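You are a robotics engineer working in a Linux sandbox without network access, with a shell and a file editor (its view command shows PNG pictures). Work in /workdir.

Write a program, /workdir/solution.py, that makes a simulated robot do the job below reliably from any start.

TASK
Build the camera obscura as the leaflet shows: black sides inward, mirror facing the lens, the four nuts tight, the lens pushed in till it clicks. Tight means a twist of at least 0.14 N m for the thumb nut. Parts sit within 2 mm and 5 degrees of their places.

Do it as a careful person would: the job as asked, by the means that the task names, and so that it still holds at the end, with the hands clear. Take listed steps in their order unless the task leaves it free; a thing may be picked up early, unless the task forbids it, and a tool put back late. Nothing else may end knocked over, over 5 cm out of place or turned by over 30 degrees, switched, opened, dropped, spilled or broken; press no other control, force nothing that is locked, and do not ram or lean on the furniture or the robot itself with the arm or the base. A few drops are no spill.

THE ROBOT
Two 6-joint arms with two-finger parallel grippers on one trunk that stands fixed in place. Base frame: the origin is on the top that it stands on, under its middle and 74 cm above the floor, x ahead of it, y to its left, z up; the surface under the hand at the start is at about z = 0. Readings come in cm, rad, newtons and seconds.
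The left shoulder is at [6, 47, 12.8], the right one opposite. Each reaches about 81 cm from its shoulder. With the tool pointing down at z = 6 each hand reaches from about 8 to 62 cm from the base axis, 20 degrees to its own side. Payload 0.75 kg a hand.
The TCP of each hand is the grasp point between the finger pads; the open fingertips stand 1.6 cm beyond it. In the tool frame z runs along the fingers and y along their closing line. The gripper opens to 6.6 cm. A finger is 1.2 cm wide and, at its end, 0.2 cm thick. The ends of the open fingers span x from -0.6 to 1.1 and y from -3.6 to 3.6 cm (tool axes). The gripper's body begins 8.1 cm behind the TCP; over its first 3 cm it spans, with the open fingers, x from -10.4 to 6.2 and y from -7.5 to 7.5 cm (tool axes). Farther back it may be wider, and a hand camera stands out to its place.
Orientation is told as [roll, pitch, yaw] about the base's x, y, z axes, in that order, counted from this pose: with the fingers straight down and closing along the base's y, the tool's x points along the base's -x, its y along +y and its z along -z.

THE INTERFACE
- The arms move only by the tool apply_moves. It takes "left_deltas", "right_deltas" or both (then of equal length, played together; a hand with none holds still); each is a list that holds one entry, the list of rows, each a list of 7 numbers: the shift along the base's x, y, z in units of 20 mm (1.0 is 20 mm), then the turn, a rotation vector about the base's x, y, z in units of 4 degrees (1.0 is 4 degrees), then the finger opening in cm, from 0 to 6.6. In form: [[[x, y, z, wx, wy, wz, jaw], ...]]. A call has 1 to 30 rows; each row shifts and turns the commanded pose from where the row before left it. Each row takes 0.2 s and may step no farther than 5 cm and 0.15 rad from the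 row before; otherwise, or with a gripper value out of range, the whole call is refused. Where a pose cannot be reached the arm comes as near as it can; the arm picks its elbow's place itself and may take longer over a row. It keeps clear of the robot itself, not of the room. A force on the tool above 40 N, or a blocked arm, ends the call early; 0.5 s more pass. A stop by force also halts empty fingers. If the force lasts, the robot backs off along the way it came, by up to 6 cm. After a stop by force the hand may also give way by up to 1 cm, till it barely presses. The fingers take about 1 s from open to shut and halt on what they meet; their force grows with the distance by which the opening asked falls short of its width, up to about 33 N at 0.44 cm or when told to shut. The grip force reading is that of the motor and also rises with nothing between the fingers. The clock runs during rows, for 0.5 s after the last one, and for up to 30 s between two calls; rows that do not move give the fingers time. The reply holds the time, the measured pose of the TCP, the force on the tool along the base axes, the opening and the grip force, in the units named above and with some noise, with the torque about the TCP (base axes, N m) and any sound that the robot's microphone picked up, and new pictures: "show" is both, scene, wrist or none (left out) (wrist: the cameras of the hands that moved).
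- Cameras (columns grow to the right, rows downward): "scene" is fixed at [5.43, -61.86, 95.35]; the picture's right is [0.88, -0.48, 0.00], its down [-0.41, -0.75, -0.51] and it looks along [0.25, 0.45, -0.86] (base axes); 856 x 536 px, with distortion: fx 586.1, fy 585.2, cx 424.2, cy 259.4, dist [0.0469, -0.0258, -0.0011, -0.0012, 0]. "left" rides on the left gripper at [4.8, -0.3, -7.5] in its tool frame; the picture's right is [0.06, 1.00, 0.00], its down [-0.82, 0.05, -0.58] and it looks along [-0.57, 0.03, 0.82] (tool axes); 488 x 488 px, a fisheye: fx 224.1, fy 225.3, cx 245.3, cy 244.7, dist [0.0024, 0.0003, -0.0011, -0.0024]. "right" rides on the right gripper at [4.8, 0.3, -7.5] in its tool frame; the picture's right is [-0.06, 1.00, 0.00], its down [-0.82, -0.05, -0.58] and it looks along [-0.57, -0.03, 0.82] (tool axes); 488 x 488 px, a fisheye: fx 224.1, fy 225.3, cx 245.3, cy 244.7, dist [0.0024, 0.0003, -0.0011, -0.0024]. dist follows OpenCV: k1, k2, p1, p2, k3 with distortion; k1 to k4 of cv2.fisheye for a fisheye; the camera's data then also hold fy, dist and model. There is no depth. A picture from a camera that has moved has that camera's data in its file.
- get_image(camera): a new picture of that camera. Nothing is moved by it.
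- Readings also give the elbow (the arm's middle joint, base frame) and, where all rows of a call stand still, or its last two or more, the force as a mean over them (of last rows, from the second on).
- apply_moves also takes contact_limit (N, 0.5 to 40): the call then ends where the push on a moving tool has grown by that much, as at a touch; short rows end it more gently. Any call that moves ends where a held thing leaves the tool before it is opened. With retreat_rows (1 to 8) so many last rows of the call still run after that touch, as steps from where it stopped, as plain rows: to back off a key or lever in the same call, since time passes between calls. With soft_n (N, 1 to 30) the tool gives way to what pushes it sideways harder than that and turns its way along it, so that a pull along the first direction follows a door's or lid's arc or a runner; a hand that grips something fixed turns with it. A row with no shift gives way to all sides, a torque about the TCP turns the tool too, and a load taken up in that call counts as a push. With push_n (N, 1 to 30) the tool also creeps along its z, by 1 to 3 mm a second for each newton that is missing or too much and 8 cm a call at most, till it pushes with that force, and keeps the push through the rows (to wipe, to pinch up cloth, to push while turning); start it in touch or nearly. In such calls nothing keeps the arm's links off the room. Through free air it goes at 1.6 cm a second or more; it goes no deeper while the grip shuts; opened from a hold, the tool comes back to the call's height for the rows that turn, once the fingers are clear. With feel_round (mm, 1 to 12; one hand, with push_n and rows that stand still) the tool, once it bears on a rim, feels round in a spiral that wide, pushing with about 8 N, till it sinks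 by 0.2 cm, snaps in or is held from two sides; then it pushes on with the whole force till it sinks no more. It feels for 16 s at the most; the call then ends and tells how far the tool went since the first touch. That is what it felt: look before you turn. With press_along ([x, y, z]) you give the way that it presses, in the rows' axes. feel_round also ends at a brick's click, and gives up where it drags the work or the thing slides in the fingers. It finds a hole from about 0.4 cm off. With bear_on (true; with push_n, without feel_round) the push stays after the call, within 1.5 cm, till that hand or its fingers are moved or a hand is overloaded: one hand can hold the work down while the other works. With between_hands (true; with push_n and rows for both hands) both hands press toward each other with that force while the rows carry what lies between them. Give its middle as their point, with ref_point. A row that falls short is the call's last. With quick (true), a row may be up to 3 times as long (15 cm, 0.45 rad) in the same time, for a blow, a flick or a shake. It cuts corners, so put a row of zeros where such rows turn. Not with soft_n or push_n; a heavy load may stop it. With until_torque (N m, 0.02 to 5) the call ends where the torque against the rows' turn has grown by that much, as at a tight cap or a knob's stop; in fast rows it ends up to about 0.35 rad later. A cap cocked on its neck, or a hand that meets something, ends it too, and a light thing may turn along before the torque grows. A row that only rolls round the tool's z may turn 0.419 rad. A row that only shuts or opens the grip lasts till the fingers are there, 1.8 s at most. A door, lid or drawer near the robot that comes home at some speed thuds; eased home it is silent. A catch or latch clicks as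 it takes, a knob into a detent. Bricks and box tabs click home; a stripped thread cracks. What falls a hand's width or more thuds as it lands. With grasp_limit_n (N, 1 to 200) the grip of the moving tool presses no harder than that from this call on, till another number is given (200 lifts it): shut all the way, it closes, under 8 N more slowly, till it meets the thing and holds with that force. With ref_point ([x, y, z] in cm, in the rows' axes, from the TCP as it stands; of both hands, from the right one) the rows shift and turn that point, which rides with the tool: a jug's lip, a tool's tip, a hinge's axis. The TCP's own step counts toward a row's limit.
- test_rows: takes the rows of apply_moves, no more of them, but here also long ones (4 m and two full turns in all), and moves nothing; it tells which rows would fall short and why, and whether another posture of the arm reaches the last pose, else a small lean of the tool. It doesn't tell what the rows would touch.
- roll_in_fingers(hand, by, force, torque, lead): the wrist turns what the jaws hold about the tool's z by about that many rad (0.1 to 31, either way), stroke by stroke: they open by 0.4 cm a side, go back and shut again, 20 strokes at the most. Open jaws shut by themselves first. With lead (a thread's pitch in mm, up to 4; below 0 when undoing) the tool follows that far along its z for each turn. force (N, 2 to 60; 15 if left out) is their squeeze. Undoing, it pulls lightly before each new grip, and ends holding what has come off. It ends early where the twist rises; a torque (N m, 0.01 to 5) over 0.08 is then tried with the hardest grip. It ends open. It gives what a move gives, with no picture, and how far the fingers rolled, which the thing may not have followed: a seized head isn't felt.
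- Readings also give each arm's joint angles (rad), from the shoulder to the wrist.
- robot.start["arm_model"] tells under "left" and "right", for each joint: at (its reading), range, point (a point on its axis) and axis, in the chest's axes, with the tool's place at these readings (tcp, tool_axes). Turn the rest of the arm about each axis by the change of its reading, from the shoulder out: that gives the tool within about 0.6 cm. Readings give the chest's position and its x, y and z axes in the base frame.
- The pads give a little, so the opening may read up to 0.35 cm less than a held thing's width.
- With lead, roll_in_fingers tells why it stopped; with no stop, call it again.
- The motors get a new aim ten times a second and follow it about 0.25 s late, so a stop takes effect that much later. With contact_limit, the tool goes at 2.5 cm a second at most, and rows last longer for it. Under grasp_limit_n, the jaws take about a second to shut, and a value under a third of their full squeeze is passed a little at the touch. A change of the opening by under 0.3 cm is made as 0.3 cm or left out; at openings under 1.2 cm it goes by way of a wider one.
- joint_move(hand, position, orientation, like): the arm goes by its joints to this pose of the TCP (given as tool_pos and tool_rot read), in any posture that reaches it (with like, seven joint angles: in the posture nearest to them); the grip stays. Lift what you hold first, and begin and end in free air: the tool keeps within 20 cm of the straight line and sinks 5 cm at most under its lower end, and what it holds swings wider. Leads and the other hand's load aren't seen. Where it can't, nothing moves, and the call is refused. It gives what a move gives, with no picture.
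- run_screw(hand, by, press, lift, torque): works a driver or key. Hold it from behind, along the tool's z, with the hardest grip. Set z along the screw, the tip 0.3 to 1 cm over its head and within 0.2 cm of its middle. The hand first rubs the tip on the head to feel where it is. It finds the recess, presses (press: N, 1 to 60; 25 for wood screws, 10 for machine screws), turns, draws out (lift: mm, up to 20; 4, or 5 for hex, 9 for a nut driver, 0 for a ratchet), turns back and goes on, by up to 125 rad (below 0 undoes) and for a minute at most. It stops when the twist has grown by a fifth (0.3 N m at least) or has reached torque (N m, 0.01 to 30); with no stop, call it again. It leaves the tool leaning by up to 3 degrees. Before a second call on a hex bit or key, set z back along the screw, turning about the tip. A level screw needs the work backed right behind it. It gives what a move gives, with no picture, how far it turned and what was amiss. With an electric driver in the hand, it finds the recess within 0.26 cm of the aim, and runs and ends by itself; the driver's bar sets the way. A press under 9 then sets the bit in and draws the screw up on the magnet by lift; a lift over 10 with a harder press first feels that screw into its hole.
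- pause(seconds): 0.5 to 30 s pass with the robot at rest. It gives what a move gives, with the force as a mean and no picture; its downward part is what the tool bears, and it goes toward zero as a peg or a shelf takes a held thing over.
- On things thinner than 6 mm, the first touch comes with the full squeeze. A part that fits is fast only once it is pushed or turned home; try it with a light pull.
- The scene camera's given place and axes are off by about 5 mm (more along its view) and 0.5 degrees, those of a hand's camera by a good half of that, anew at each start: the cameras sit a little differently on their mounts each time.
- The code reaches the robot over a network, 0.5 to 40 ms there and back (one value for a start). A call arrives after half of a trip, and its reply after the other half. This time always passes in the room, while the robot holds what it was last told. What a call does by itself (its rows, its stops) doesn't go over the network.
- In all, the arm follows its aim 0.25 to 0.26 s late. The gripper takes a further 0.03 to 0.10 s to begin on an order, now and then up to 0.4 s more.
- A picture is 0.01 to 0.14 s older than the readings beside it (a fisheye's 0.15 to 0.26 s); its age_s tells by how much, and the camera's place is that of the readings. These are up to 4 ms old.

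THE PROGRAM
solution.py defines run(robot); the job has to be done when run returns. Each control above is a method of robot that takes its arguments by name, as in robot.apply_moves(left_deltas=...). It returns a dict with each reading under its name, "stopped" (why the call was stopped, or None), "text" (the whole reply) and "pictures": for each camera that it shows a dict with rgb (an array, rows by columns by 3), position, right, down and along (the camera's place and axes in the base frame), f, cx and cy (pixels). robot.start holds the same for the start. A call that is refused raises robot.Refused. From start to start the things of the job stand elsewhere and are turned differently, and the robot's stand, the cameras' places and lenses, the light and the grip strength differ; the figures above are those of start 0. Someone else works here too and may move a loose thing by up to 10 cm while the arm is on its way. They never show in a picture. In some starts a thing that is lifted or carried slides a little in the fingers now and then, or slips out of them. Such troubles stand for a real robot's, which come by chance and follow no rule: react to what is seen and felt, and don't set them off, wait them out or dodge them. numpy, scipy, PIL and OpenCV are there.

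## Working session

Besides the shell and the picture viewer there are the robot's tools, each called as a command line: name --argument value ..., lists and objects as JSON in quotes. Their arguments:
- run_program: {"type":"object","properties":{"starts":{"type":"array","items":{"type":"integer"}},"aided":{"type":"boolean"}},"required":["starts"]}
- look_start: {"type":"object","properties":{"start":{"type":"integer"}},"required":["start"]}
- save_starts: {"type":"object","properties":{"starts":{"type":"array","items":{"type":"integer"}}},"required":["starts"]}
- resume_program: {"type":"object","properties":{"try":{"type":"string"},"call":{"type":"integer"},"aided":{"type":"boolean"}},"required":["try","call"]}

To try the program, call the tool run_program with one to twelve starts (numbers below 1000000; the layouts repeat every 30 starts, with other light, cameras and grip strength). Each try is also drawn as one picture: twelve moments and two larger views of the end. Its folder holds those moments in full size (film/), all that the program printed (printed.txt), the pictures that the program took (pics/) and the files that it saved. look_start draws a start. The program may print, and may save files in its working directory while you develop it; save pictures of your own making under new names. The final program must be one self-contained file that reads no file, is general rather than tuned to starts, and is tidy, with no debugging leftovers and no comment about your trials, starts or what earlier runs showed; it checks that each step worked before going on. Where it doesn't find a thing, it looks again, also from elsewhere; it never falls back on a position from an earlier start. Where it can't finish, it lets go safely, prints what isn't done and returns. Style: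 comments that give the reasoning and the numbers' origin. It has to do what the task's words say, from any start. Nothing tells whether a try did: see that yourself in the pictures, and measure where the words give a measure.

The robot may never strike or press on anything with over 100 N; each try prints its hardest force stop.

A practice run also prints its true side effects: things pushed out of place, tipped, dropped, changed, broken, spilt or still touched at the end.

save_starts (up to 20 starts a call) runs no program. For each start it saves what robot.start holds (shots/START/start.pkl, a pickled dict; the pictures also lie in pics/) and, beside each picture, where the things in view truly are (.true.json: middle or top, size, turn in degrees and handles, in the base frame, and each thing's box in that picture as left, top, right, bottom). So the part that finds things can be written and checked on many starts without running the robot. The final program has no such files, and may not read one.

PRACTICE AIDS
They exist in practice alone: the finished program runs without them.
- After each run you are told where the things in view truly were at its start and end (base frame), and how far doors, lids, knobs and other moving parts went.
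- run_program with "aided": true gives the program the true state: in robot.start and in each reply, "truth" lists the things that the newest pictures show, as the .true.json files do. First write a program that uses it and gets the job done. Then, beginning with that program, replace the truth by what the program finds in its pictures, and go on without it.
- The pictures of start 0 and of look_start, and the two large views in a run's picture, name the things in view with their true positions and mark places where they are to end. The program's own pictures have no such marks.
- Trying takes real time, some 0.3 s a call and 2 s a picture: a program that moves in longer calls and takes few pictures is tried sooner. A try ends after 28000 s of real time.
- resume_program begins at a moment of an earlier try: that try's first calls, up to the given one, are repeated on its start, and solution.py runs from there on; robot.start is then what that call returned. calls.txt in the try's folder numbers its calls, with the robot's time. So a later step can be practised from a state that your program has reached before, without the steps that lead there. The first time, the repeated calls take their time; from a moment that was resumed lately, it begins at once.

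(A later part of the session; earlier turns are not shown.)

```bash
cd /workdir; cat src/h_plan.py
```

```text
from g_survey import *

# ---------------------------------------------------------------- grasps and seats

PADS = (0, 0, 1)  # the point of the tool that is brought to a part
LEANS = (0, 15, -15, 30, -30, 45, -45, 60, -60)  # about the closing line, which keeps the pads flat on a part's faces


def pinch(x, y, z, yaw=0, lean=0):
    """The tool in a part's frame, its pads round x, y and its fingertips down to z. At yaw 0 they close along y."""
    tool = flat(x, y, yaw * DEG) @ DOWN @ about(1, lean * DEG) @ shift(z=-1)
    return shift(z=z - at(tool, [(-.23, 0, TIP), (.76, 0, TIP)])[:, 2].min()) @ tool


class Handling:
    """How a kind of part is taken: its width there, the opening to come with, how far it rises to get free, and its grasps.

    places lists x, y, z, yaw and a cost; each also counts with the hand turned half round, and at each lean.
    twins are the turns about one of its axes that leave the part the same.
    """

    def __init__(self, width, opening, rise, places, twins=360, axis=2):
        self.width, self.opening, self.rise, self.loose = width, opening, rise, min(width + 1.3, OPEN)
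        self.twins = [about(axis, angle * DEG) for angle in range(0, 360, twins)]
        self.grasps = [(pinch(x, y, z, yaw + half, lean), cost) for x, y, z, yaw, cost in places
                       for half in ((0,) if twins <= 180 and axis == 2 else (0, 180)) for lean in LEANS]


HANDLING = {
    "mirror block": Handling(5.4, OPEN, 2, [(1, 0, 1.6, 0, 0), (0, 0, .15, 90, 9)]),  # by its foot only to turn it over
    "post": Handling(2.2, 4, 2, [(0, 0, z, yaw, cost) for yaw in (0, 90) for z, cost in ((2.5, 0), (5.4, .6))]),
    "side panel": Handling(.4, 2.4, 2.5, [(0, 0, 3.5, 0, 0), (0, 0, 5.2, 0, .4)]),
    "end panel": Handling(.4, 2.4, 2.5, [(0, 0, 3.5, 0, 0), (0, 0, 5.2, 0, .4)]),
    "lens board": Handling(.4, 2.4, 2.5, [(0, 0, 6, 0, 0)]),
    "top plate": Handling(1.8, 3.6, 2, [(KNOB, 0, 1.15, yaw, 0) for yaw in range(0, 180, 30)]),
    "nut": Handling(2, 3.8, 2, [(0, 0, .2, 0, 0)], 30),
    "screen": Handling(5.8, OPEN, 2, [(0, 0, .65, 0, 0)], 90),
    "hood": Handling(.27, 2.2, 2, [(-3.46, 0, 3.1, 90, 0), (-1.3, 3.46, 3, 0, .3), (-1.3, -3.46, 3, 0, .3)]),
    "lens": Handling(3.7, 5.4, 3, [(-1.7, 0, -.7, 0, 0)], 15, axis=0)}


class Gate:
    """A rim on the way into a seat: the part's height when it rests on it, and how the part is held to pass it.

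    ways are the shifts and turns of the part in which the opening is sought, each of the size of a stroke.
    """

    def __init__(self, level, ways, pose=EYE):
        self.level, self.ways, self.pose = level, np.array(ways), pose


STROKE = .5  # the soft joints follow about half of such a quick stroke
X, Y, Z, _, _, YAW = STROKE * np.eye(6)


def grooves(half, tilt):
    """A panel goes in askew: one corner first and only half into its groove, then, pushed along, the other one.

    So each corner has to find its groove in one direction only.
    """
    askew, drop = about(1, tilt * DEG), half * np.sin(tilt * DEG)
    return [Gate(PANEL_HEIGHT + drop, [Y, X / 3], shift(-.12) @ askew),
            Gate(PANEL_HEIGHT - drop, [(Y - YAW / half) / 2, X / 3], shift(.15) @ askew)]


class Seat:
    """Where a part belongs on the base, the gates by which it comes in, and how far it is left to drop at the end."""

    def __init__(self, name, T, gates, out=(0, 0, 1), drop=0.):
        self.name, self.frames, self.gates, self.drop = name, [T @ twin for twin in HANDLING[name].twins], gates, drop
        self.out, self.depth = np.array(out, float), gates[0].level


TOP = POCKET + 8  # of the posts and panels
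DECK = TOP + .8  # of the top plate
ROD_STEP = 10.3  # a rod is thinner above this height
ASKEW = about(1, -2.5 * DEG) @ about(0, 2 * DEG)
# The leaflet's steps in their order; the seats of one step may be filled in any order.
STEPS = [
    [Seat("mirror block", shift(WINDOW, 0, FLOOR), [Gate(.4, [X, Y, YAW / 15])])],
    [Seat("post", flat(*place, yaw * DEG, POCKET), [Gate(ROD_TOP - POCKET, [X, Y]), Gate(ROD_STEP - POCKET, [X, Y])], drop=FLOOR - POCKET)
     for place, yaw in zip(RODS, (180, 90, 0, -90))],
    [Seat("side panel", flat(0, y, yaw * DEG, FLOOR), grooves(6.55, 3.5)) for y, yaw in ((-4.3, 0), (4.3, 180))],
    [Seat("end panel", flat(7.2, 0, 90 * DEG, FLOOR), grooves(3.65, 5.5))],
    [Seat("lens board", flat(-7.2, 0, -90 * DEG, FLOOR), grooves(3.65, 5.5))],
    [Seat("top plate", shift(z=TOP), [  # askew, so that it meets the rods one by one
        *[Gate(ROD_TOP - TOP + rise, [X, Y, YAW / 20], ASKEW) for rise in (.46, -.16)], Gate(ROD_STEP - TOP, [X, Y, YAW / 20])])],
    [Seat("nut", shift(*place, DECK), [Gate(ROD_TOP - DECK, [X, Y])]) for place in RODS],
    [Seat("screen", shift(WINDOW, 0, DECK), [Gate(.52, [X, Y, YAW / 15])])],
    [Seat("hood", shift(WINDOW, 0, DECK), [Gate(level, [X, Y, YAW / 15]) for level in (1.4, .52)])],
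    [Seat("lens", shift(-8.4, 0, FLOOR + BORE), [Gate(1.18, [Y, Z])], out=(-1, 0, 0))]]


FOOTHOLDS = [(7.1, 0), (-3.9, 3.1), (-3.9, -3.1), (4.4, 4.7), (4.4, -4.7)]  # bare spots on the top plate, by the hood and the nuts
RELAY = 2.5  # what it costs to put a part down on the way; an easy carry costs 0, a poor one about 5


class Goal:
    """A frame for a part, and the way out from there till it is free: in a seat, or in some pose on the table."""

    def __init__(self, T, away, seat=None, kind=None):
        self.T, self.away, self.seat, self.kind = T, np.array(away, float), seat, kind


Carry = collections.namedtuple("Carry", "cost arm grasp start goal", defaults=[np.inf] + [None] * 4)


def awkwardness(bend, lean, seat):
    """Of an elbow bent so little, and of fingers at this angle to the way in. A seat needs a steadier arm than the table."""
    if seat is None:
        return (np.maximum(0, 50 * DEG - bend) / (15 * DEG)) ** 2 + (lean / (55 * DEG)) ** 2 + np.where(lean > 65 * DEG, np.inf, 0)
    # A nut is run down by rolling the hand, so the fingers have to stand along its axis.
    slant = np.where(lean > (.05 if seat.name == "nut" else 80 * DEG), np.inf, (lean / (30 * DEG)) ** 2)
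    return (np.maximum(0, 60 * DEG - bend) / (11 * DEG)) ** 2 + slant


def rough_costs(arm, frames, tool, away, seat=None):
    """About how awkward it is to have the tool so in each of these frames, judged by the wrist's distance alone."""
    wrists = frames[:, :3, :3] @ (at(tool, (0, 0, -HAND)) + away) + frames[:, :3, 3] - arm.shoulder
    upper = np.hypot(ELBOW_OUT, UPPER_ARM)
    bend = np.arccos(np.clip((np.square(wrists).sum(1) - upper ** 2 - FOREARM ** 2) / (2 * upper * FOREARM), -1, 1))
    way = seat.out @ tool[:3, 2] if seat else frames[:, 2, :3] @ tool[:3, 2]
    return awkwardness(bend, np.arccos(np.clip(-way, -1, 1)), seat) + np.where((bend < 24 * DEG) | (bend > 135 * DEG), np.inf, 0)


class Planner(Surveyor):
    def goals(self, seats):
        return [Goal(self.base.T @ T, self.base.T[:3, :3] @ seat.out * (seat.depth + 1), seat) for seat in seats for T in seat.frames]

    def starts(self, part, T):
        """The frames in which the part can be taken from T. From the base it has to rise clear of the rods."""
        handling = HANDLING[part.name]
        on_base = (np.abs(at(inv(self.base.T), T[:3, 3])[:2]) < BASE.high[:2]).all()
        rise = max(handling.rise, on_base * (ROD_TOP + 1 - lowest(Thing(part.shape, T))))
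        return [Goal(T @ twin, (0, 0, rise)) for twin in handling.twins]

    def stretch(self, arm, grasp, goal):
        """How awkward it is to have the part at that goal, and to move it away."""
        tool = goal.T @ grasp
        lean = np.arccos(np.clip(-tool[:3, 2] @ unit(goal.away), -1, 1))
        if awkwardness(np.pi, lean, goal.seat) == np.inf:
            return np.inf
        near, far = arm.angles(tool), arm.angles(shift(*goal.away) @ tool)
        if max(strain(near), strain(far)) == np.inf or abs(near[5] - far[5]) > 1:
            return np.inf
        twisted = (max(0, abs(near[3]) - .9) / .5) ** 2 + (abs(near[5]) > 2.8)
        return float(awkwardness(min(near[2], far[2]) - STRAIGHT, lean, goal.seat)) + twisted

    def tightness(self, arm, tool, gap, part, T):
        """What it costs to have the hand there, by how near it comes to things. The part lies at T."""
        fingers, palm = hand_parts(tool, gap)
        upper, fore = arm_parts(arm, arm.angles(tool))
        others = [thing for thing in self.things if thing is not part] + self.fixed
        loose = [thing for thing in others if thing not in self.built and thing.name != "stand"]
        room = min(clearance([palm, fore], others + [Thing(part.shape, T)], min(2, lowest(palm))), clearance([palm], [upper], 2),
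                   clearance([fingers], loose, 2) + .3, 6 * clearance([fingers], others, .4), 12 * lowest(fingers))
        return (2 - room) ** 2 if room > .6 else np.inf

    def ranked(self, arm, grasp, goals):
        return sorted(((self.stretch(arm, grasp, goal), goal) for goal in goals), key=lambda pair: pair[0])

    def easiest(self, part, arm, grasp, ranked, gap):
        """The cost of the best of these ranked goals, now with the room for the hand, and that goal."""
        best = np.inf, None
        for cost, goal in ranked:
            if cost >= best[0] - .2:
                break
            best = min(best, (cost + self.tightness(arm, goal.T @ grasp, gap, part, goal.T), goal), key=lambda pair: pair[0])
        return best

    def plan(self, part, T, goals):
        """The easiest way to carry the part from T to one of the goals."""
        handling, starts, choices, best = HANDLING[part.name], self.starts(part, T), [], Carry()
        for arm, (grasp, cost) in itertools.product(self.arms, handling.grasps):
            firsts = self.ranked(arm, grasp, starts)
            if firsts[0][0] < np.inf:
                lasts = self.ranked(arm, grasp, goals)
                choices.append((cost + firsts[0][0] + lasts[0][0], cost, arm, grasp, firsts, lasts))
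        for least, cost, arm, grasp, firsts, lasts in sorted(choices, key=lambda choice: choice[0]):
            if least >= best.cost - .2:
                break
            taking, start = self.easiest(part, arm, grasp, firsts, handling.opening)
            placing, goal = self.easiest(part, arm, grasp, lasts, handling.loose) if start else (np.inf, None)
            if cost + taking + placing < best.cost:
                best = Carry(cost + taking + placing, arm, grasp, start, goal)
        return best

    def holds(self, part, goals, gap):
        """Each arm and grasp that can have the part at one of these goals, with its cost and that goal."""
        found = [(arm, grasp, extra, *self.easiest(part, arm, grasp, self.ranked(arm, grasp, goals), gap))
                 for arm in self.arms for grasp, extra in HANDLING[part.name].grasps]
        return [(arm, grasp, extra + cost) for arm, grasp, extra, cost, goal in found if goal]

    def relay(self, part, goals):
        """The easiest first carry to a free spot from which the part gets to a goal, with the cost of both carries."""
        handling, best = HANDLING[part.name], Carry()
        places = np.stack(np.meshgrid(np.arange(-2., 46, 2), np.arange(-44., 45, 2), 1.), -1).reshape(-1, 3)
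        room = np.min([thing.shape.distance(at(inv(thing.T), places + [0, 0, z])) for thing in self.things + self.fixed
                       if thing is not part for z in (0, 4)], 0)
        firsts, lasts = self.holds(part, self.starts(part, part.T), handling.opening), self.holds(part, goals, handling.loose)
        for kind in [kind for kind in (KINDS[part.name], *TIPPED[part.name][:1]) if not kind.stand and firsts and lasts]:
            spare = room - norm(at(kind.rest, part.shape.skin)[:, :2]).max()
            spots = np.array([flat(x, y, yaw) @ kind.rest for x, y, _ in places[spare > 2.5] for yaw in np.arange(12) * np.pi / 6])
            costs = np.repeat((np.maximum(0, 8 - spare[spare > 2.5]) / 4) ** 2, 12)
            for holds, twins in ((firsts, [EYE]), (lasts, handling.twins[::2])):
                costs = costs + np.min([cost + rough_costs(arm, spots, twin @ grasp, 0) for arm, grasp, cost in holds for twin in twins], 0)
            for _ in range(6):
                if len(costs) and costs.min() < best.cost - RELAY:
                    spot = spots[costs.argmin()]
                    costs[norm(spots[:, :2, 3] - spot[:2, 3]) < 3] = np.inf
                    first = self.plan(part, part.T, [Goal(spot, (0, 0, handling.rise), kind=kind)])
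                    total = first.cost + RELAY + (self.plan(part, spot, goals).cost if first.arm else 0)
                    best = first._replace(cost=total) if total < best.cost else best
        return best

    def footholds(self, arm):
        """Poses in which this hand can press on the top plate with shut fingers, clear of the other one; the easiest first."""
        choices, found = [], []
        for spot, yaw, lean, tilt in itertools.product(FOOTHOLDS, range(0, 360, 30), (0, 15, -15, 30, -30), (0, 15, -15)):
            tool = self.base.T @ flat(*spot, yaw * DEG, DECK) @ DOWN @ about(1, lean * DEG) @ about(0, tilt * DEG) @ shift(z=-TIP)
            choices.append((strain(arm.angles(shift(z=3) @ tool)) + (lean ** 2 + tilt ** 2) / 400, tool))
        near = [thing for thing in self.things if thing.name not in ("top plate", "base")]
        for cost, tool in sorted(choices, key=lambda choice: choice[0]):
            blades, palm = hand_parts(tool, 0)
            if cost < np.inf and len(found) < 3 and arm.angles(tool) is not None and clearance([blades], near, .6) >= .6:
                if clearance([palm, arm_parts(arm, arm.angles(tool))[1]], near + self.robot_parts(arm), 2) >= 2:
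                    found.append(tool)
        return found

    def next_carry(self, seats):
        """The part to take next for one of these seats, and how."""
        goals = self.goals(seats)
        carries = {part: self.plan(part, part.T, goals) for part in self.parts(seats[0].name) if part not in self.built}
        part = min(carries, key=lambda part: carries[part].cost)
        for other in carries if carries[part].cost > RELAY + 1.5 else ():
            carries[other] = min(carries[other], self.relay(other, goals), key=lambda carry: carry.cost)
        part = min(carries, key=lambda part: carries[part].cost)
        if carries[part].arm is None:
            raise Trouble("there is no way to bring the " + part.name + " to its seat")
        return part, carries[part]
```

```bash
cd /workdir; cat src/i_hand.py
```

```text
from h_plan import *

# ---------------------------------------------------------------- watching the work

# How far things may lie off in a new picture: three shifts and three turns.
NEARBY = np.array([1, 1, .1, .001, .001, .1])  # a thing on the table
ASTRAY = np.array([.3, .3, .3, .05, .05, .05])  # a part that should be in its seat
WATCHER = np.repeat([.3, .4 * DEG], 3)  # one hand's camera, as judged from the other hand
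# How a part may have moved between the pads: aside, down, and swung about the closing line.
SLIDES = np.array([shift(aside, 0, -down) @ about(1, swing * DEG) for aside in np.arange(-.6, .61, .075)
                   for down in np.arange(-.6, 1.3, .075) for swing in np.arange(-12, 13, 1.5)])
# How a thing on the table may have been nudged.
NUDGES = np.array([flat(x, y, yaw * DEG) for x in np.arange(-1.2, 1.21, .1) for y in np.arange(-1.2, 1.21, .1) for yaw in (0, -1.5, 1.5, -3, 3)])
FAR_OFF, CLOSE = (14, 10, 7, 4, 2.5, 1.5), (5, 3, 2, 1.5)  # how many pixels far edges are sought, round by round


class Watcher(Planner):
    """While one hand works, the other looks on from the side. A hand's own camera cannot tell how a part has slid in it."""

    def refit(self, views, thing, play, reaches, **options):
        """Fits a thing to these pictures, and gives how well it then agrees."""
        others = [other for other in self.things + [arm.load for arm in self.arms] if other and other not in thing.members]
        return agreement(adjust(views, {thing: play}, others, reaches, **options))

    def best_fit(self, views, thing, frames, play, reaches, **options):
        """Fits a thing from each of these frames and keeps the best, the first if they are about as good."""
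        fits = []
        for T in frames:
            thing.put(T)
            fits.append((self.refit(views, thing, play, reaches, **options), thing.T))
        best = np.argmax([fit + .03 * (number == 0) for number, (fit, _) in enumerate(fits)])
        thing.put(fits[best][1])
        self.show(getattr(thing, "name", "build")[:6] + " " + " ".join("%.2f" % f for f, _ in fits), views, thing.members, offset(frames[0], thing.T))  # dev
        return fits[best][0]

    def likeliest(self, views, thing, frames, step):
        """Of many frames for a thing, the one that puts most of its edges, sampled every so many pixels, on the pictures' edges."""
        others = self.things + [arm.load for arm in self.arms if arm.load]
        found = [edges for view in views for member in thing.members for edges in [view.edges(member, others, step)] if edges]
        votes = sum(edges.votes(frames @ (inv(thing.T) @ edges.thing.T)) for edges in found)
        return frames[votes.argmax()] if found else thing.T

    def side_views(self, arm, holder, postures):
        """Postures from which this arm's camera sees the other's load when that has these postures, the best first."""
        bodies = [self.body(holder, q) for q in postures]
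        skin = holder.load.shape.skin
        points = np.vstack([at(body[-1].T, skin[::len(skin) // 20 + 1]) for body in bodies])
        middle, closing, choices = points.mean(0), bodies[0][0].T[:3, 1], []
        homeward = np.arctan2(*(arm.shoulder - middle)[1::-1])
        for side, up, far, lean, roll in np.random.default_rng(0).uniform([-1.9, .2, 15, 0, -2], [1.9, .9, 38, .9, 2], (1000, 5)):
            level = about(2, homeward + side + np.pi)
            sight, tool = (level @ about(1, up))[:3, 0], level @ about(1, -lean) @ about(2, roll) @ DOWN
            if sight @ (tool @ arm.mount)[:3, 2] > .75:
                q = arm.angles(shift(*middle - far * sight - at(tool, arm.mount[:3, 3])) @ tool)
                choices.append((strain(q) + (far / 20) ** 2 + 2 * up ** 2 + 2 * (1 - abs(sight @ closing)) ** 2, q))
        seen, way = [], [part for q, body in zip(postures, bodies) for part in body + arm_parts(holder, q)]
        for cost, q in sorted(choices, key=lambda choice: choice[0]):
            hand = hand_parts(arm.pose(q), OPEN) if cost < np.inf and len(seen) < 12 else None
            if hand and clearance(hand + arm_parts(arm, q)[1:], way) > 3 and self.room(arm, q) > 2.5:
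                eye = at(hand[0].T, arm.mount[:3, 3])
                blinds = self.things + [Thing(RAIL_SHAPE, hand[0].T), hand[0]] + [part for body in bodies for part in body[:2]]
                seen.append((cost + 6 * np.mean(cast(blinds, eye, unit(points - eye))[0] < norm(points - eye) - .3), q))
        return [q for _, q in sorted(seen, key=lambda choice: choice[0])]

    def look_on(self, holder, low):
        """Brings the free hand to where it sees the held part, now and in the low posture."""
        arm = self.other(holder)
        arm.jaw = OPEN
        for q in self.side_views(arm, holder, [holder.q, low])[:3]:
            try:
                return self.travel(arm, q)
            except Trouble:
                continue
        self.park(arm)  # the working hand's own camera has to do

    def fit_build(self, views, reaches, *more):
        """Finds the camera obscura as built so far in the views of both hands, as the readings of the first one place it."""
        build, watcher = Group(*self.built, *more), {views[1]: WATCHER}
        fit = self.refit(views, build, NEARBY, reaches, shaky=watcher)
        if fit < .5:  # a narrow search can settle on the wrong one of two like edges
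            fit = self.best_fit(views, build, [build.T, self.likeliest(views[:1], build, build.T @ NUDGES, 12)], NEARBY, CLOSE, shaky=watcher)
        return fit

    def see_build(self, arm, reaches):
        """Takes a picture with each hand, and finds the build in them."""
        self.send({one: [] for one in self.arms}, 2, "wrist")
        views = [self.view(arm), self.view(self.other(arm))]
        if arm.load:
            arm.load.T = arm.pose() @ arm.hold
        before = self.base.T  # dev
        fit = self.fit_build(views, reaches)
        self.show("build %.2f" % fit, views, self.built, offset(before, self.base.T))  # dev
        self.record("build", views)  # dev
        return views, fit

    def see_load(self, views):
        """Measures whether the part has slid or swung between the pads since it was last seen. Gives how far."""
        arm = views[0].arm
        part, tool = arm.load, arm.pose()
        pads = flat(*at(tool, PADS)[:2], yaw_of(tool @ about(2, np.pi / 2)) - np.pi / 2, at(tool, PADS)[2])
        frames = pads @ SLIDES @ (inv(pads) @ part.T)
        way = offset(part.T, self.likeliest(views, part, frames, 4))
        far = norm(at(moved(part.T, way), part.shape.skin) - at(part.T, part.shape.skin)).max()
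        # The pictures tell it to about 2 mm, no better than the grasp itself was known. So small changes count half.
        part.T = moved(part.T, way * (.5 + .5 * ramp(far, .2, .4)))
        arm.hold = inv(tool) @ part.T
        self.show("load %.2f" % far, views, [part], way)  # dev
        return far


# ---------------------------------------------------------------- taking and placing


SHOULDER = np.eye(6)[1]
PRESS = .5  # with its aim this far past a touch, the soft shoulder presses with 2 to 4 N
CREEP = .5  # cm, times the sine and cosine of the lean
GOLDEN = 2.4  # steps of this angle never repeat a direction


class Insertion:
    """Takes a held part through the gates of its seat.

    The arm cannot aim as finely as the seats demand. So the shoulder lets the part down onto each rim ever so
    lightly while waist and wrist stroke it to and fro, each time in a new direction, till it sinks in.
    """

    def __init__(self, rig, arm, seat, T, attempt):
        self.rig, self.arm, self.seat, self.T = rig, arm, seat, T
        self.pose, self.aside, self.strokes = seat.gates[0].pose, np.zeros(6), 20 * attempt
        self.log = ""  # dev

    def way(self, height):
        return self.rig.base.T @ shift(*self.seat.out * height) @ self.T

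    def tool(self, height):
        return self.way(height) @ twist(self.aside) @ self.pose @ inv(self.arm.hold)

    def where(self, q=None):
        """The part's height, and how far it lies off its way."""
        T = self.arm.pose(q) @ self.arm.hold @ inv(self.pose)
        height = ((inv(self.rig.base.T) @ T)[:3, 3] - self.T[:3, 3]) @ self.seat.out
        return height, untwist(inv(self.way(height)) @ T) - self.aside

    def lowered(self, q, height):
        """That posture with the shoulder turned till the part is at this height."""
        now, lower = self.where(q)[0], self.where(q + .01 * SHOULDER)[0]
        return q + .01 * SHOULDER * (height - now) / (lower - now)

    def slide(self, end):
        """Goes straight in to about that height, letting the seat guide the hand. False at a jam."""
        aim = height = self.where()[0]
        while aim > end + .2 and height < aim + 1:
            aim = max(end, aim - 1.5)
            self.rig.glide(self.arm, self.tool(aim), .5, free=False)
            height = self.where()[0]
            self.rig.tell("   slide %.2f h %.2f" % (aim, height), self.arm, self.tool(height))  # dev
        return height < aim + 1

    def hover(self, rim, **options):
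        """Brings the part just over the rim, to where the shoulder alone can let it down."""
        q = self.arm.angles(self.tool(rim))
        if q is None:
            raise Trouble("the seat is out of reach")
        for _ in range(4):
            self.rig.follow({self.arm: np.array([self.lowered(q, rim + .35)])}, **options)
            height, off = self.where()[0], self.where(self.lowered(self.arm.q, rim))[1]
            self.rig.tell("   hover h %.2f %s" % (height, (off * [10, 10, 10, 57, 57, 57]).round(1)), self.arm)  # dev
            if height > rim + .1 and norm(off * [1, 1, 1, 5, 5, 8]) < .13:
                break

    def stroke(self, ways, path):
        self.rig.stroke(self.arm, self.arm.hold, ways, path)

    def feel(self, gate, end):
        """Six growing strokes while the shoulder comes down, its aim to that height. Gives the height reached."""
        beats, q, (height, off) = np.arange(24), self.arm.q, self.where()
        angles = (self.strokes + beats // 4) * GOLDEN
        mix = np.c_[np.cos(angles), np.sin(angles), np.sin(.7 * angles)][:, :len(gate.ways)]
        sizes = np.sin((beats + 1) * np.pi / 2) * np.linspace(.9, 1.5, len(beats))
        self.strokes += 6
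        # Under the push a leaning hand gives way and creeps where its fingers point; the strokes' middle draws back as much.
        fingers, out = inv(self.arm.hold)[:3, 2], self.seat.out @ self.T[:3, :3]
        back = CREEP * (fingers @ out) * (fingers - (fingers @ out) * out) * ramp(beats, 6, 23)[:, None]
        middle = np.c_[back - np.clip(off[:3], -.3, .3), np.zeros((len(beats), 3))]
        path = np.linspace(self.lowered(q, min(end + PRESS + .2, height - .01)), self.lowered(q, end), len(beats))
        self.stroke(middle + sizes[:, None] * mix @ gate.ways, path)
        self.log += " %.2f" % self.where()[0]  # dev
        self.rig.tell("  gate %.1f feel h %.2f" % (gate.level, self.where()[0]), self.arm, self.tool(self.where()[0]))  # dev
        return self.where()[0]

    def press(self, height):
        """Takes the shoulder's aim down to that height. Gives the height reached."""
        self.rig.follow({self.arm: np.linspace(self.arm.q, self.lowered(self.arm.q, height), 3)[1:]}, free=False)
        return self.where()[0]

    def astray(self):
        return norm(self.where()[1][:3] + self.aside[:3]) > .55

    def enter(self):
        """True once the part has passed all gates, as felt and then seen."""
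        rims, misses, height = {gate: gate.level for gate in self.seat.gates}, 0, np.inf
        while open_gates := [gate for gate in rims if height > rims[gate] - .3]:
            gate, rim = open_gates[0], rims[open_gates[0]]
            self.pose = gate.pose
            if misses or height > rim + .8:
                self.hover(rim, free=gate is self.seat.gates[0])
            height = self.feel(gate, rim - PRESS)
            if rim - .3 < height < rim - .08 and not self.astray():  # the rim may be lower than thought
                height = self.feel(gate, height - PRESS)
            misses = 0 if height < rim - .3 else misses + 1
            if misses == 3 or height > gate.level + .35 or self.astray() and not misses:
                return False
            if misses:
                rims[gate] = max(height, gate.level - .15)
                self.aside = .3 * np.array([np.cos(self.strokes), np.sin(self.strokes)]) @ gate.ways[:2]
        self.rig.see_load(self.rig.see_build(self.arm, CLOSE)[0])
        self.log += " seen %.2f" % self.where()[0]  # dev
        return self.where()[0] < self.seat.gates[-1].level - .15 and not self.astray()

    def run(self):
        """True once the part is home, or so near that it can drop there."""
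        if not self.enter():
            return False
        self.pose, drop = EYE, self.seat.drop
        return self.slide(drop + .3) and self.press(drop - PRESS * (.5 if drop else 1.5)) < drop + 1


WOUND = 2.85  # the roll joint's reach to either side, less a margin
PITCH = .07  # of the rods' thread
THREAD = .45  # how far above the plate a nut takes the thread, so it is down after some six and a half turns
TIGHT = .14


class Screwing(Insertion):
    """Runs a nut down by long rolls of the wrist alone; the other joints keep their aims and so hold the hand over the rod."""
    SQUEEZE, RISE = 12, .05  # dev

    def roll(self, end, step=.4, **options):
        """Turns the last joint to that reading. False if the call was stopped."""
        arm = self.arm
        count = min(int(abs(end - arm.aim[5]) / step) + 1, 30)
        row = [0, 0, 0, *arm.as_read(arm.aim)[:3, 2] * (end - arm.aim[5]) / count / (4 * DEG), arm.jaw]
        reply = self.rig.call("apply_moves", **{arm.name + "_deltas": [[row] * count]}, quick=True, **options)
        arm.aim = arm.q + droop(arm.q) if reply["stopped"] else np.r_[arm.aim[:5], end]
        t = self.rig.truth("nut", self.way(0)[:3, 3])  # dev
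        print("   roll %.2f q5 %.3f h %.2f off %s T %s gap %.2f grip %s z %s clock %s %s" % (end, arm.q[5], self.where()[0], ((arm.pose() @ arm.hold)[:2, 3] - self.way(0)[:2, 3]) * 10, reply[arm.name + "_wrist_torque"], arm.gap, reply[arm.name + "_grip_force"], t and (t["centre"][2], t["yaw"], t["tilt"]), reply["clock"], (reply["stopped"] or "")[:70]), flush=True)  # dev
        return not reply["stopped"]

    def caught(self):
        """Whether the nut resists when the hand tugs it to and fro, along the closing line, with 2 or 3 N."""
        arm, aim, places = self.arm, self.arm.aim, []
        for side in (1, -1):
            self.rig.send({arm: [aim + self.rig.levers(arm, EYE, [side * Y])[0]]}, 1)
            places.append(arm.pose()[:3, 3])
        self.rig.send({arm: [aim]})
        self.log += " tug %.2f" % norm(places[0] - places[1])  # dev
        return norm(places[0] - places[1]) < 1.1 * STROKE

    def see_nut(self, view):
        """Fits the nut, and with it the build, to the hand's own picture. False if it does not show."""
        rig, nut, play = self.rig, self.arm.load, NEARBY * [1, 1, .2, 1, 1, .01]
        before = nut.T = self.way(self.height)
        fit = rig.refit([view], nut, play, FAR_OFF)
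        if fit < .45:
            fit = rig.best_fit([view], nut, [nut.T, rig.likeliest([view], nut, before @ NUDGES[::5], 5)], play, CLOSE)
        rig.show("nut %.2f" % fit, [view], [nut], offset(before, nut.T))  # dev
        rig.record("nut", [view])  # dev
        if fit > .25:
            Group(*rig.built).put(shift(*offset(before, nut.T)[:2]) @ rig.base.T)
        return fit > .25

    def regrip(self, start, squeeze):
        """Lets go, rolls back to that reading, centres the roll axis on the nut and grips again, with so many newtons."""
        arm, rig = self.arm, self.rig
        for _ in range(3):
            rig.grip(arm, 3.2)
            self.roll(start, show="wrist")
            view = rig.view(arm)
            if not self.see_nut(view):  # from higher up the whole build shows
                rig.glide(arm, shift(z=3) @ arm.pose())
                rig.see_nut_build(arm)
                self.see_nut(rig.view(arm))
            axis = flat(*self.way(0)[:2, 3], yaw_of(arm.pose()) + np.pi, DECK + .1) @ pinch(0, 0, .2)
            rig.settle(arm, axis @ twist(arm.error[16:] * [1, 1, 0, 1, 1, 0]), .08, PADS, 4)
            rig.send({arm: [arm.q]})
            print("   nut in tool", at(inv(arm.pose()), self.way(self.height)[:3, 3]), "tips %.2f" % (at(arm.pose(), (0, 0, TIP))[2] - DECK))  # dev
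            rig.grip(arm, 0, grasp_limit_n=squeeze)
            if abs(arm.gap - HANDLING["nut"].width) < .13:
                return
        raise Lost(arm.load)

    def tighten(self):
        """Turns on in small steps with the hardest grip. True once the twist is enough, False if the nut still runs.

        The reading holds 0.02 N m of friction and scatters by 0.03, so four readings are averaged. The pads slip at about 0.2.
        """
        arm, twists = self.arm, []
        self.regrip(0, 200)
        for _ in range(14):
            self.roll(arm.aim[5] + .04, .015)
            twists.append(-arm.pose()[:3, 2] @ self.rig.reply[arm.name + "_wrist_torque"])
            if len(twists) >= 4 and not .045 < np.mean(twists[-4:]) < TIGHT + .05:
                break
        self.log += " T" + "".join(" %.0f" % (100 * t) for t in twists[-4:])  # dev
        self.rig.send({arm: [arm.q]})
        return np.mean(twists[-4:]) > TIGHT + .02

    def run_down(self):
        """Stroke after stroke till the nut is tight. A light grip gives way where the roll is a little off centre and so
        leaves the base in place; the last strokes are slower and firmer, so that the nut's landing is felt."""
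        self.arm.width = 0  # the fingers open and shut on it from now on
        for stroke in range(16):
            self.height = max(0, THREAD - PITCH * stroke * WOUND / np.pi)
            if stroke < 5:
                self.regrip(-WOUND, 6)
                self.roll(WOUND)
                continue
            self.regrip(-WOUND, self.SQUEEZE)
            self.log += " s%d" % stroke  # dev
            if (not self.roll(WOUND, .2, until_torque=self.RISE, show="scene") or stroke > 6) and self.tighten():
                return
        raise Trouble("a nut does not get tight")

    def run(self):
        arm, gate = self.arm, self.seat.gates[0]
        self.hover(gate.level)
        if self.feel(gate, gate.level - PRESS) > gate.level - .15:
            self.feel(gate, gate.level - PRESS - .1)
        self.rig.send({arm: [arm.q + SHOULDER * arm.stick(arm.q)]})
        self.roll(WOUND, .3)
        self.rig.send({arm: [arm.q]})
        if not self.caught():
            self.roll(-WOUND, .3)
            return False
        try:
            self.run_down()
        finally:
            self.rig.grip(arm, 3.2, grasp_limit_n=200)
        return True


class LevelInsertion(Insertion):
    """For the lens, which goes in level: all joints bring it forward, and the soft wrist keeps the push light."""

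    def lowered(self, q, height):
        way = self.rig.base.T[:3, :3] @ self.seat.out * (height - self.where(q)[0])
        return self.arm.angles(shift(*way) @ self.arm.pose(q))

    def stroke(self, ways, path):
        self.rig.stroke(self.arm, self.arm.hold, ways, path, joints=(0, 2, 3, 4, 5), weight=(.7, 1, 1, 1, 2, 2))

    def run(self):
        ok = self.enter()
        self.rig.say("enter", ok, self.log)  # dev
        if not ok:
            return False
        arm, rig, clicks = self.arm, self.rig, self.rig.clicks
        rig.send({arm: [arm.q]})
        rig.hold_down(rig.other(arm))
        entry, way = arm.q, rig.base.T[:3, :3] @ -self.seat.out
        for force in (6, 10, 14, 18, 22, 26, 30, 34):
            aim = arm.bearing(self.lowered(entry, self.where()[0] - .1), arm.hold[:3, 3], force * way)
            rig.send({arm: np.linspace(arm.aim, aim, 4)[1:]}, 3, "scene")
            r = rig.reply  # dev
            print("push", force, "h %.2f" % self.where()[0], self.where()[1] * [10, 10, 10, 57, 57, 57], "dq", (arm.aim - arm.q) * 1000, r[arm.name + "_wrist_force"], r[arm.name + "_wrist_torque"], rig.truth("base", rig.base.middle), flush=True)  # dev
            rig.say("p", force, "h %.2f" % self.where()[0], (np.array(r[arm.name + "_wrist_force"]) @ rig.base.T[:3, :3]).round())  # dev
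            if rig.clicks > clicks or self.where()[0] < -.8:
                break
        for one in (arm, rig.other(arm)):
            rig.send({one: np.linspace(one.aim, one.q, 4)[1:]})
        rig.withdraw(rig.other(arm), 0)
        return True


class Hands(Watcher):
    def see_part(self, view, part, reaches, turns=(0,)):
        """Fits a part on the table to a close view. Gives how far it lay off; if it is gone, it is lost."""
        before, part.pivot = part.T, frame(axes=part.T[:3, :3].T)
        fit = self.best_fit([view], part, [part.T @ about(2, angle * DEG) for angle in turns], NEARBY, reaches)
        if fit < .45:  # a shadow's edge may have drawn the fit aside
            level = part.T @ part.pivot
            fit = self.best_fit([view], part, [part.T, self.likeliest([view], part, level @ NUDGES @ inv(part.pivot), 5)], NEARBY, CLOSE)
        count, _, bare = Search([view], []).cover(part, view)
        print("   bare %.2f of %d" % (bare / (count + 1), count))  # dev
        if fit < .2 or bare > .5 * count + 20 and part.name not in ("screen", "mirror block"):
            raise Lost(part)
        return offset(before, part.T)

    def take(self, part, carry):
        """True once the hand holds the part clear of its place; False if it lies otherwise than the plan had it."""
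        arm, grasp, handling = carry.arm, carry.grasp, HANDLING[part.name]
        print("  take", part.name, arm.name, "cost %.1f lean %.0f" % (carry.cost, np.arccos(-grasp[2, 2]) / DEG), "relay" * (not carry.goal.seat))  # dev
        self.park(self.other(arm))
        arm.jaw, part.T = handling.opening, carry.start.T
        # Which way a post's grooves face shows well only from this near.
        turns = (0, 90, 180, 270) if part.kind is KINDS["post"] else (0,)
        back = max(6, (part.T[2, 2] > .9) * (part.shape.high[2] + 1 - at(grasp, (0, 0, TIP))[2]))
        q = arm.angles(part.T @ grasp @ shift(z=-back))
        off = self.see_part(self.look_from(arm, q), part, FAR_OFF, turns)
        if norm(off[:3]) > 1.2 or norm(off[3:]) > .3 and len(handling.twins) < 12:
            return False
        self.settle(arm, part.T @ grasp @ shift(z=-3), .2)
        self.see_part(self.snap(arm), part, CLOSE)
        self.settle(arm, part.T @ grasp, .1, PADS)
        tool = part.T @ grasp
        self.send({arm: [arm.q]}, 1, "wrist")  # aimed at where they are, the joints do not creep on while the fingers shut
        self.see_part(self.view(arm), part, CLOSE[2:])
        self.tell("at grasp", arm, tool)  # dev
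        self.grip(arm, 0)
        self.tell("shut", arm, tool)  # dev
        if abs(arm.gap - handling.width + .1) > min(.3, handling.width / 3):
            self.grip(arm, handling.opening)
            raise Lost(part)
        # The fingers centre the part along their closing line; along the other two axes it lies as they met it.
        arm.load, arm.width, arm.hold = part, arm.gap, shift(*(inv(arm.pose()) @ tool)[:3, 3] * [1, 0, 1]) @ inv(grasp)
        self.things.remove(part)
        part.pivot = EYE
        self.glide(arm, shift(*carry.start.away + [0, 0, 1]) @ arm.pose(), 1)
        return True

    def set_down(self, arm, goal):
        """Puts the held part on the table."""
        part, tool = arm.load, goal.T @ inv(arm.hold)
        self.travel(arm, arm.angles(shift(z=2.5) @ tool))
        self.settle(arm, shift(z=1.2) @ tool, .2, PADS, 3)
        self.glide(arm, shift(z=-.25) @ tool, .3, free=False)
        self.release(arm, HANDLING[part.name].width + .35)
        part.become(goal.kind, flat(*offset(goal.T, part.T)[:2], 0) @ goal.T)
        self.withdraw(arm, HANDLING[part.name].opening)

    def release(self, arm, opening):
        part, arm.load = arm.load, None
        part.T = arm.pose() @ arm.hold
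        self.things.append(part)
        self.grip(arm, opening)

    def withdraw(self, arm, opening):
        """Opens the fingers and draws them back along their own line."""
        self.grip(arm, opening)
        for far in (6, 4, 2):
            if strain(arm.angles(arm.pose() @ shift(z=-far))) < np.inf:
                return self.glide(arm, arm.pose() @ shift(z=-far))

    def insert(self, arm, seat, T):
        """Brings the held part into its seat; T is its frame on the base."""
        def tool(height):
            return self.base.T @ shift(*seat.out * height) @ T @ seat.gates[0].pose @ inv(arm.hold)

        if seat.name != "nut":  # a rolling hand needs all the room round it
            self.travel(arm, arm.angles(tool(seat.depth + 2.5)))
            self.look_on(arm, arm.angles(tool(0)))
        for attempt in range(6):
            if seat.name == "nut":  # with the wrist wound up, the first roll takes the nut almost a turn onto the thread
                T = T @ about(2, arm.angles(tool(0))[5] + WOUND - .05)
                self.travel(arm, arm.angles(tool(seat.depth + 2.5)))
            self.see_load(self.see_build(arm, FAR_OFF)[0])
            for _ in range(3):
                self.settle(arm, tool(seat.depth + 1), .15, arm.hold[:3, 3], 3)
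                if self.see_load(self.see_build(arm, CLOSE)[0]) < .3:
                    break
            insertion = {"lens": LevelInsertion, "nut": Screwing}.get(seat.name, Insertion)(self, arm, seat, T, attempt)
            done = insertion.run()
            self.say(arm.load.name[:4], arm.name[0], "%.0f" % (np.arccos(-arm.pose()[2, 2]) / DEG), done, insertion.log, "h %.2f" % insertion.where()[0])  # dev
            if done:
                return
            self.glide(arm, tool(seat.depth + 2), .7, free=False)
        raise Trouble("the " + arm.load.name + " does not go into its seat")

    def see_nut_build(self, arm):
        self.send({arm: []}, 2, "wrist")
        view, build = self.view(arm), Group(*self.built)
        self.best_fit([view], build, [build.T, self.likeliest([view], build, build.T @ NUDGES, 12)], NEARBY, FAR_OFF)

    def hold_down(self, arm):
        """Presses on the top plate with shut fingers: left to itself, the build slides at about 18 N. False if this hand cannot."""
        for tool in self.footholds(arm)[:3]:
            try:
                self.grip(arm, 0)
                self.travel(arm, arm.angles(shift(z=3) @ tool))
            except Trouble:
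                continue
            self.settle(arm, shift(z=1) @ tool, .15, (0, 0, TIP), 4)
            self.glide(arm, shift(z=-.3) @ tool, .3, free=False)
            self.send({arm: np.linspace(arm.aim, arm.bearing(arm.q, (0, 0, TIP), np.array([0, 0, -18])), 5)[1:]}, 2)
            self.say("hold", self.reply[arm.name + "_wrist_force"])  # dev
            self.tell("hold", arm, tool)  # dev
            return True
        return False

    def rattle(self, arm, size):
        """Shakes the loosened fingers sideways, so that the part between them finds its way down."""
        beats, across = np.arange(1, 25)[:, None] * 2 * np.pi, arm.pose()[:3, 1]
        upright = inv(arm.pose()) @ flat(*arm.pose()[:2, 3], np.arctan2(across[1], across[0]), arm.pose()[2, 3])
        self.stroke(arm, upright, size * (np.sin(beats / 6) * X + .8 * np.sin(beats / 8) * Y))

    def see_seated(self, arm, part, seat, T):
        """How far the released part is from its place; None if it does not show there."""
        views, _ = self.see_build(arm, CLOSE)
        for _ in range(2):
            fit = self.best_fit(views, part, [self.base.T @ shift(*seat.out * height) @ T for height in (0, .4)], ASTRAY, CLOSE)
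            if fit > .4:
                break
            part.T = self.base.T @ shift(*seat.out * .2) @ T  # the hand may see too little of the build without it
            self.fit_build(views, FAR_OFF, part)
        self.record("seated", views)  # dev
        off = offset(T @ shift(*part.shape.middle), inv(self.base.T) @ part.T @ shift(*part.shape.middle))
        self.check(part, T, fit, off)  # dev
        return off if fit > .15 else None

    def let_go(self, arm, seat, T):
        """Releases the part in its seat. True if it is then seen to be home."""
        part = arm.load
        self.release(arm, max(HANDLING[part.name].width + .35, arm.jaw))
        for size in (0, 1, 1.2, 1.4, 1, 1.6):
            if size:
                self.rattle(arm, size)
            off = self.see_seated(arm, part, seat, T)
            if off is None or off[:3] @ seat.out < .2 or seat.name in ("nut", "lens"):
                break
        self.withdraw(arm, HANDLING[part.name].loose)
        if off is None:
            raise Lost(part)
        return off[:3] @ seat.out < .2 or seat.name in ("nut", "lens")
```

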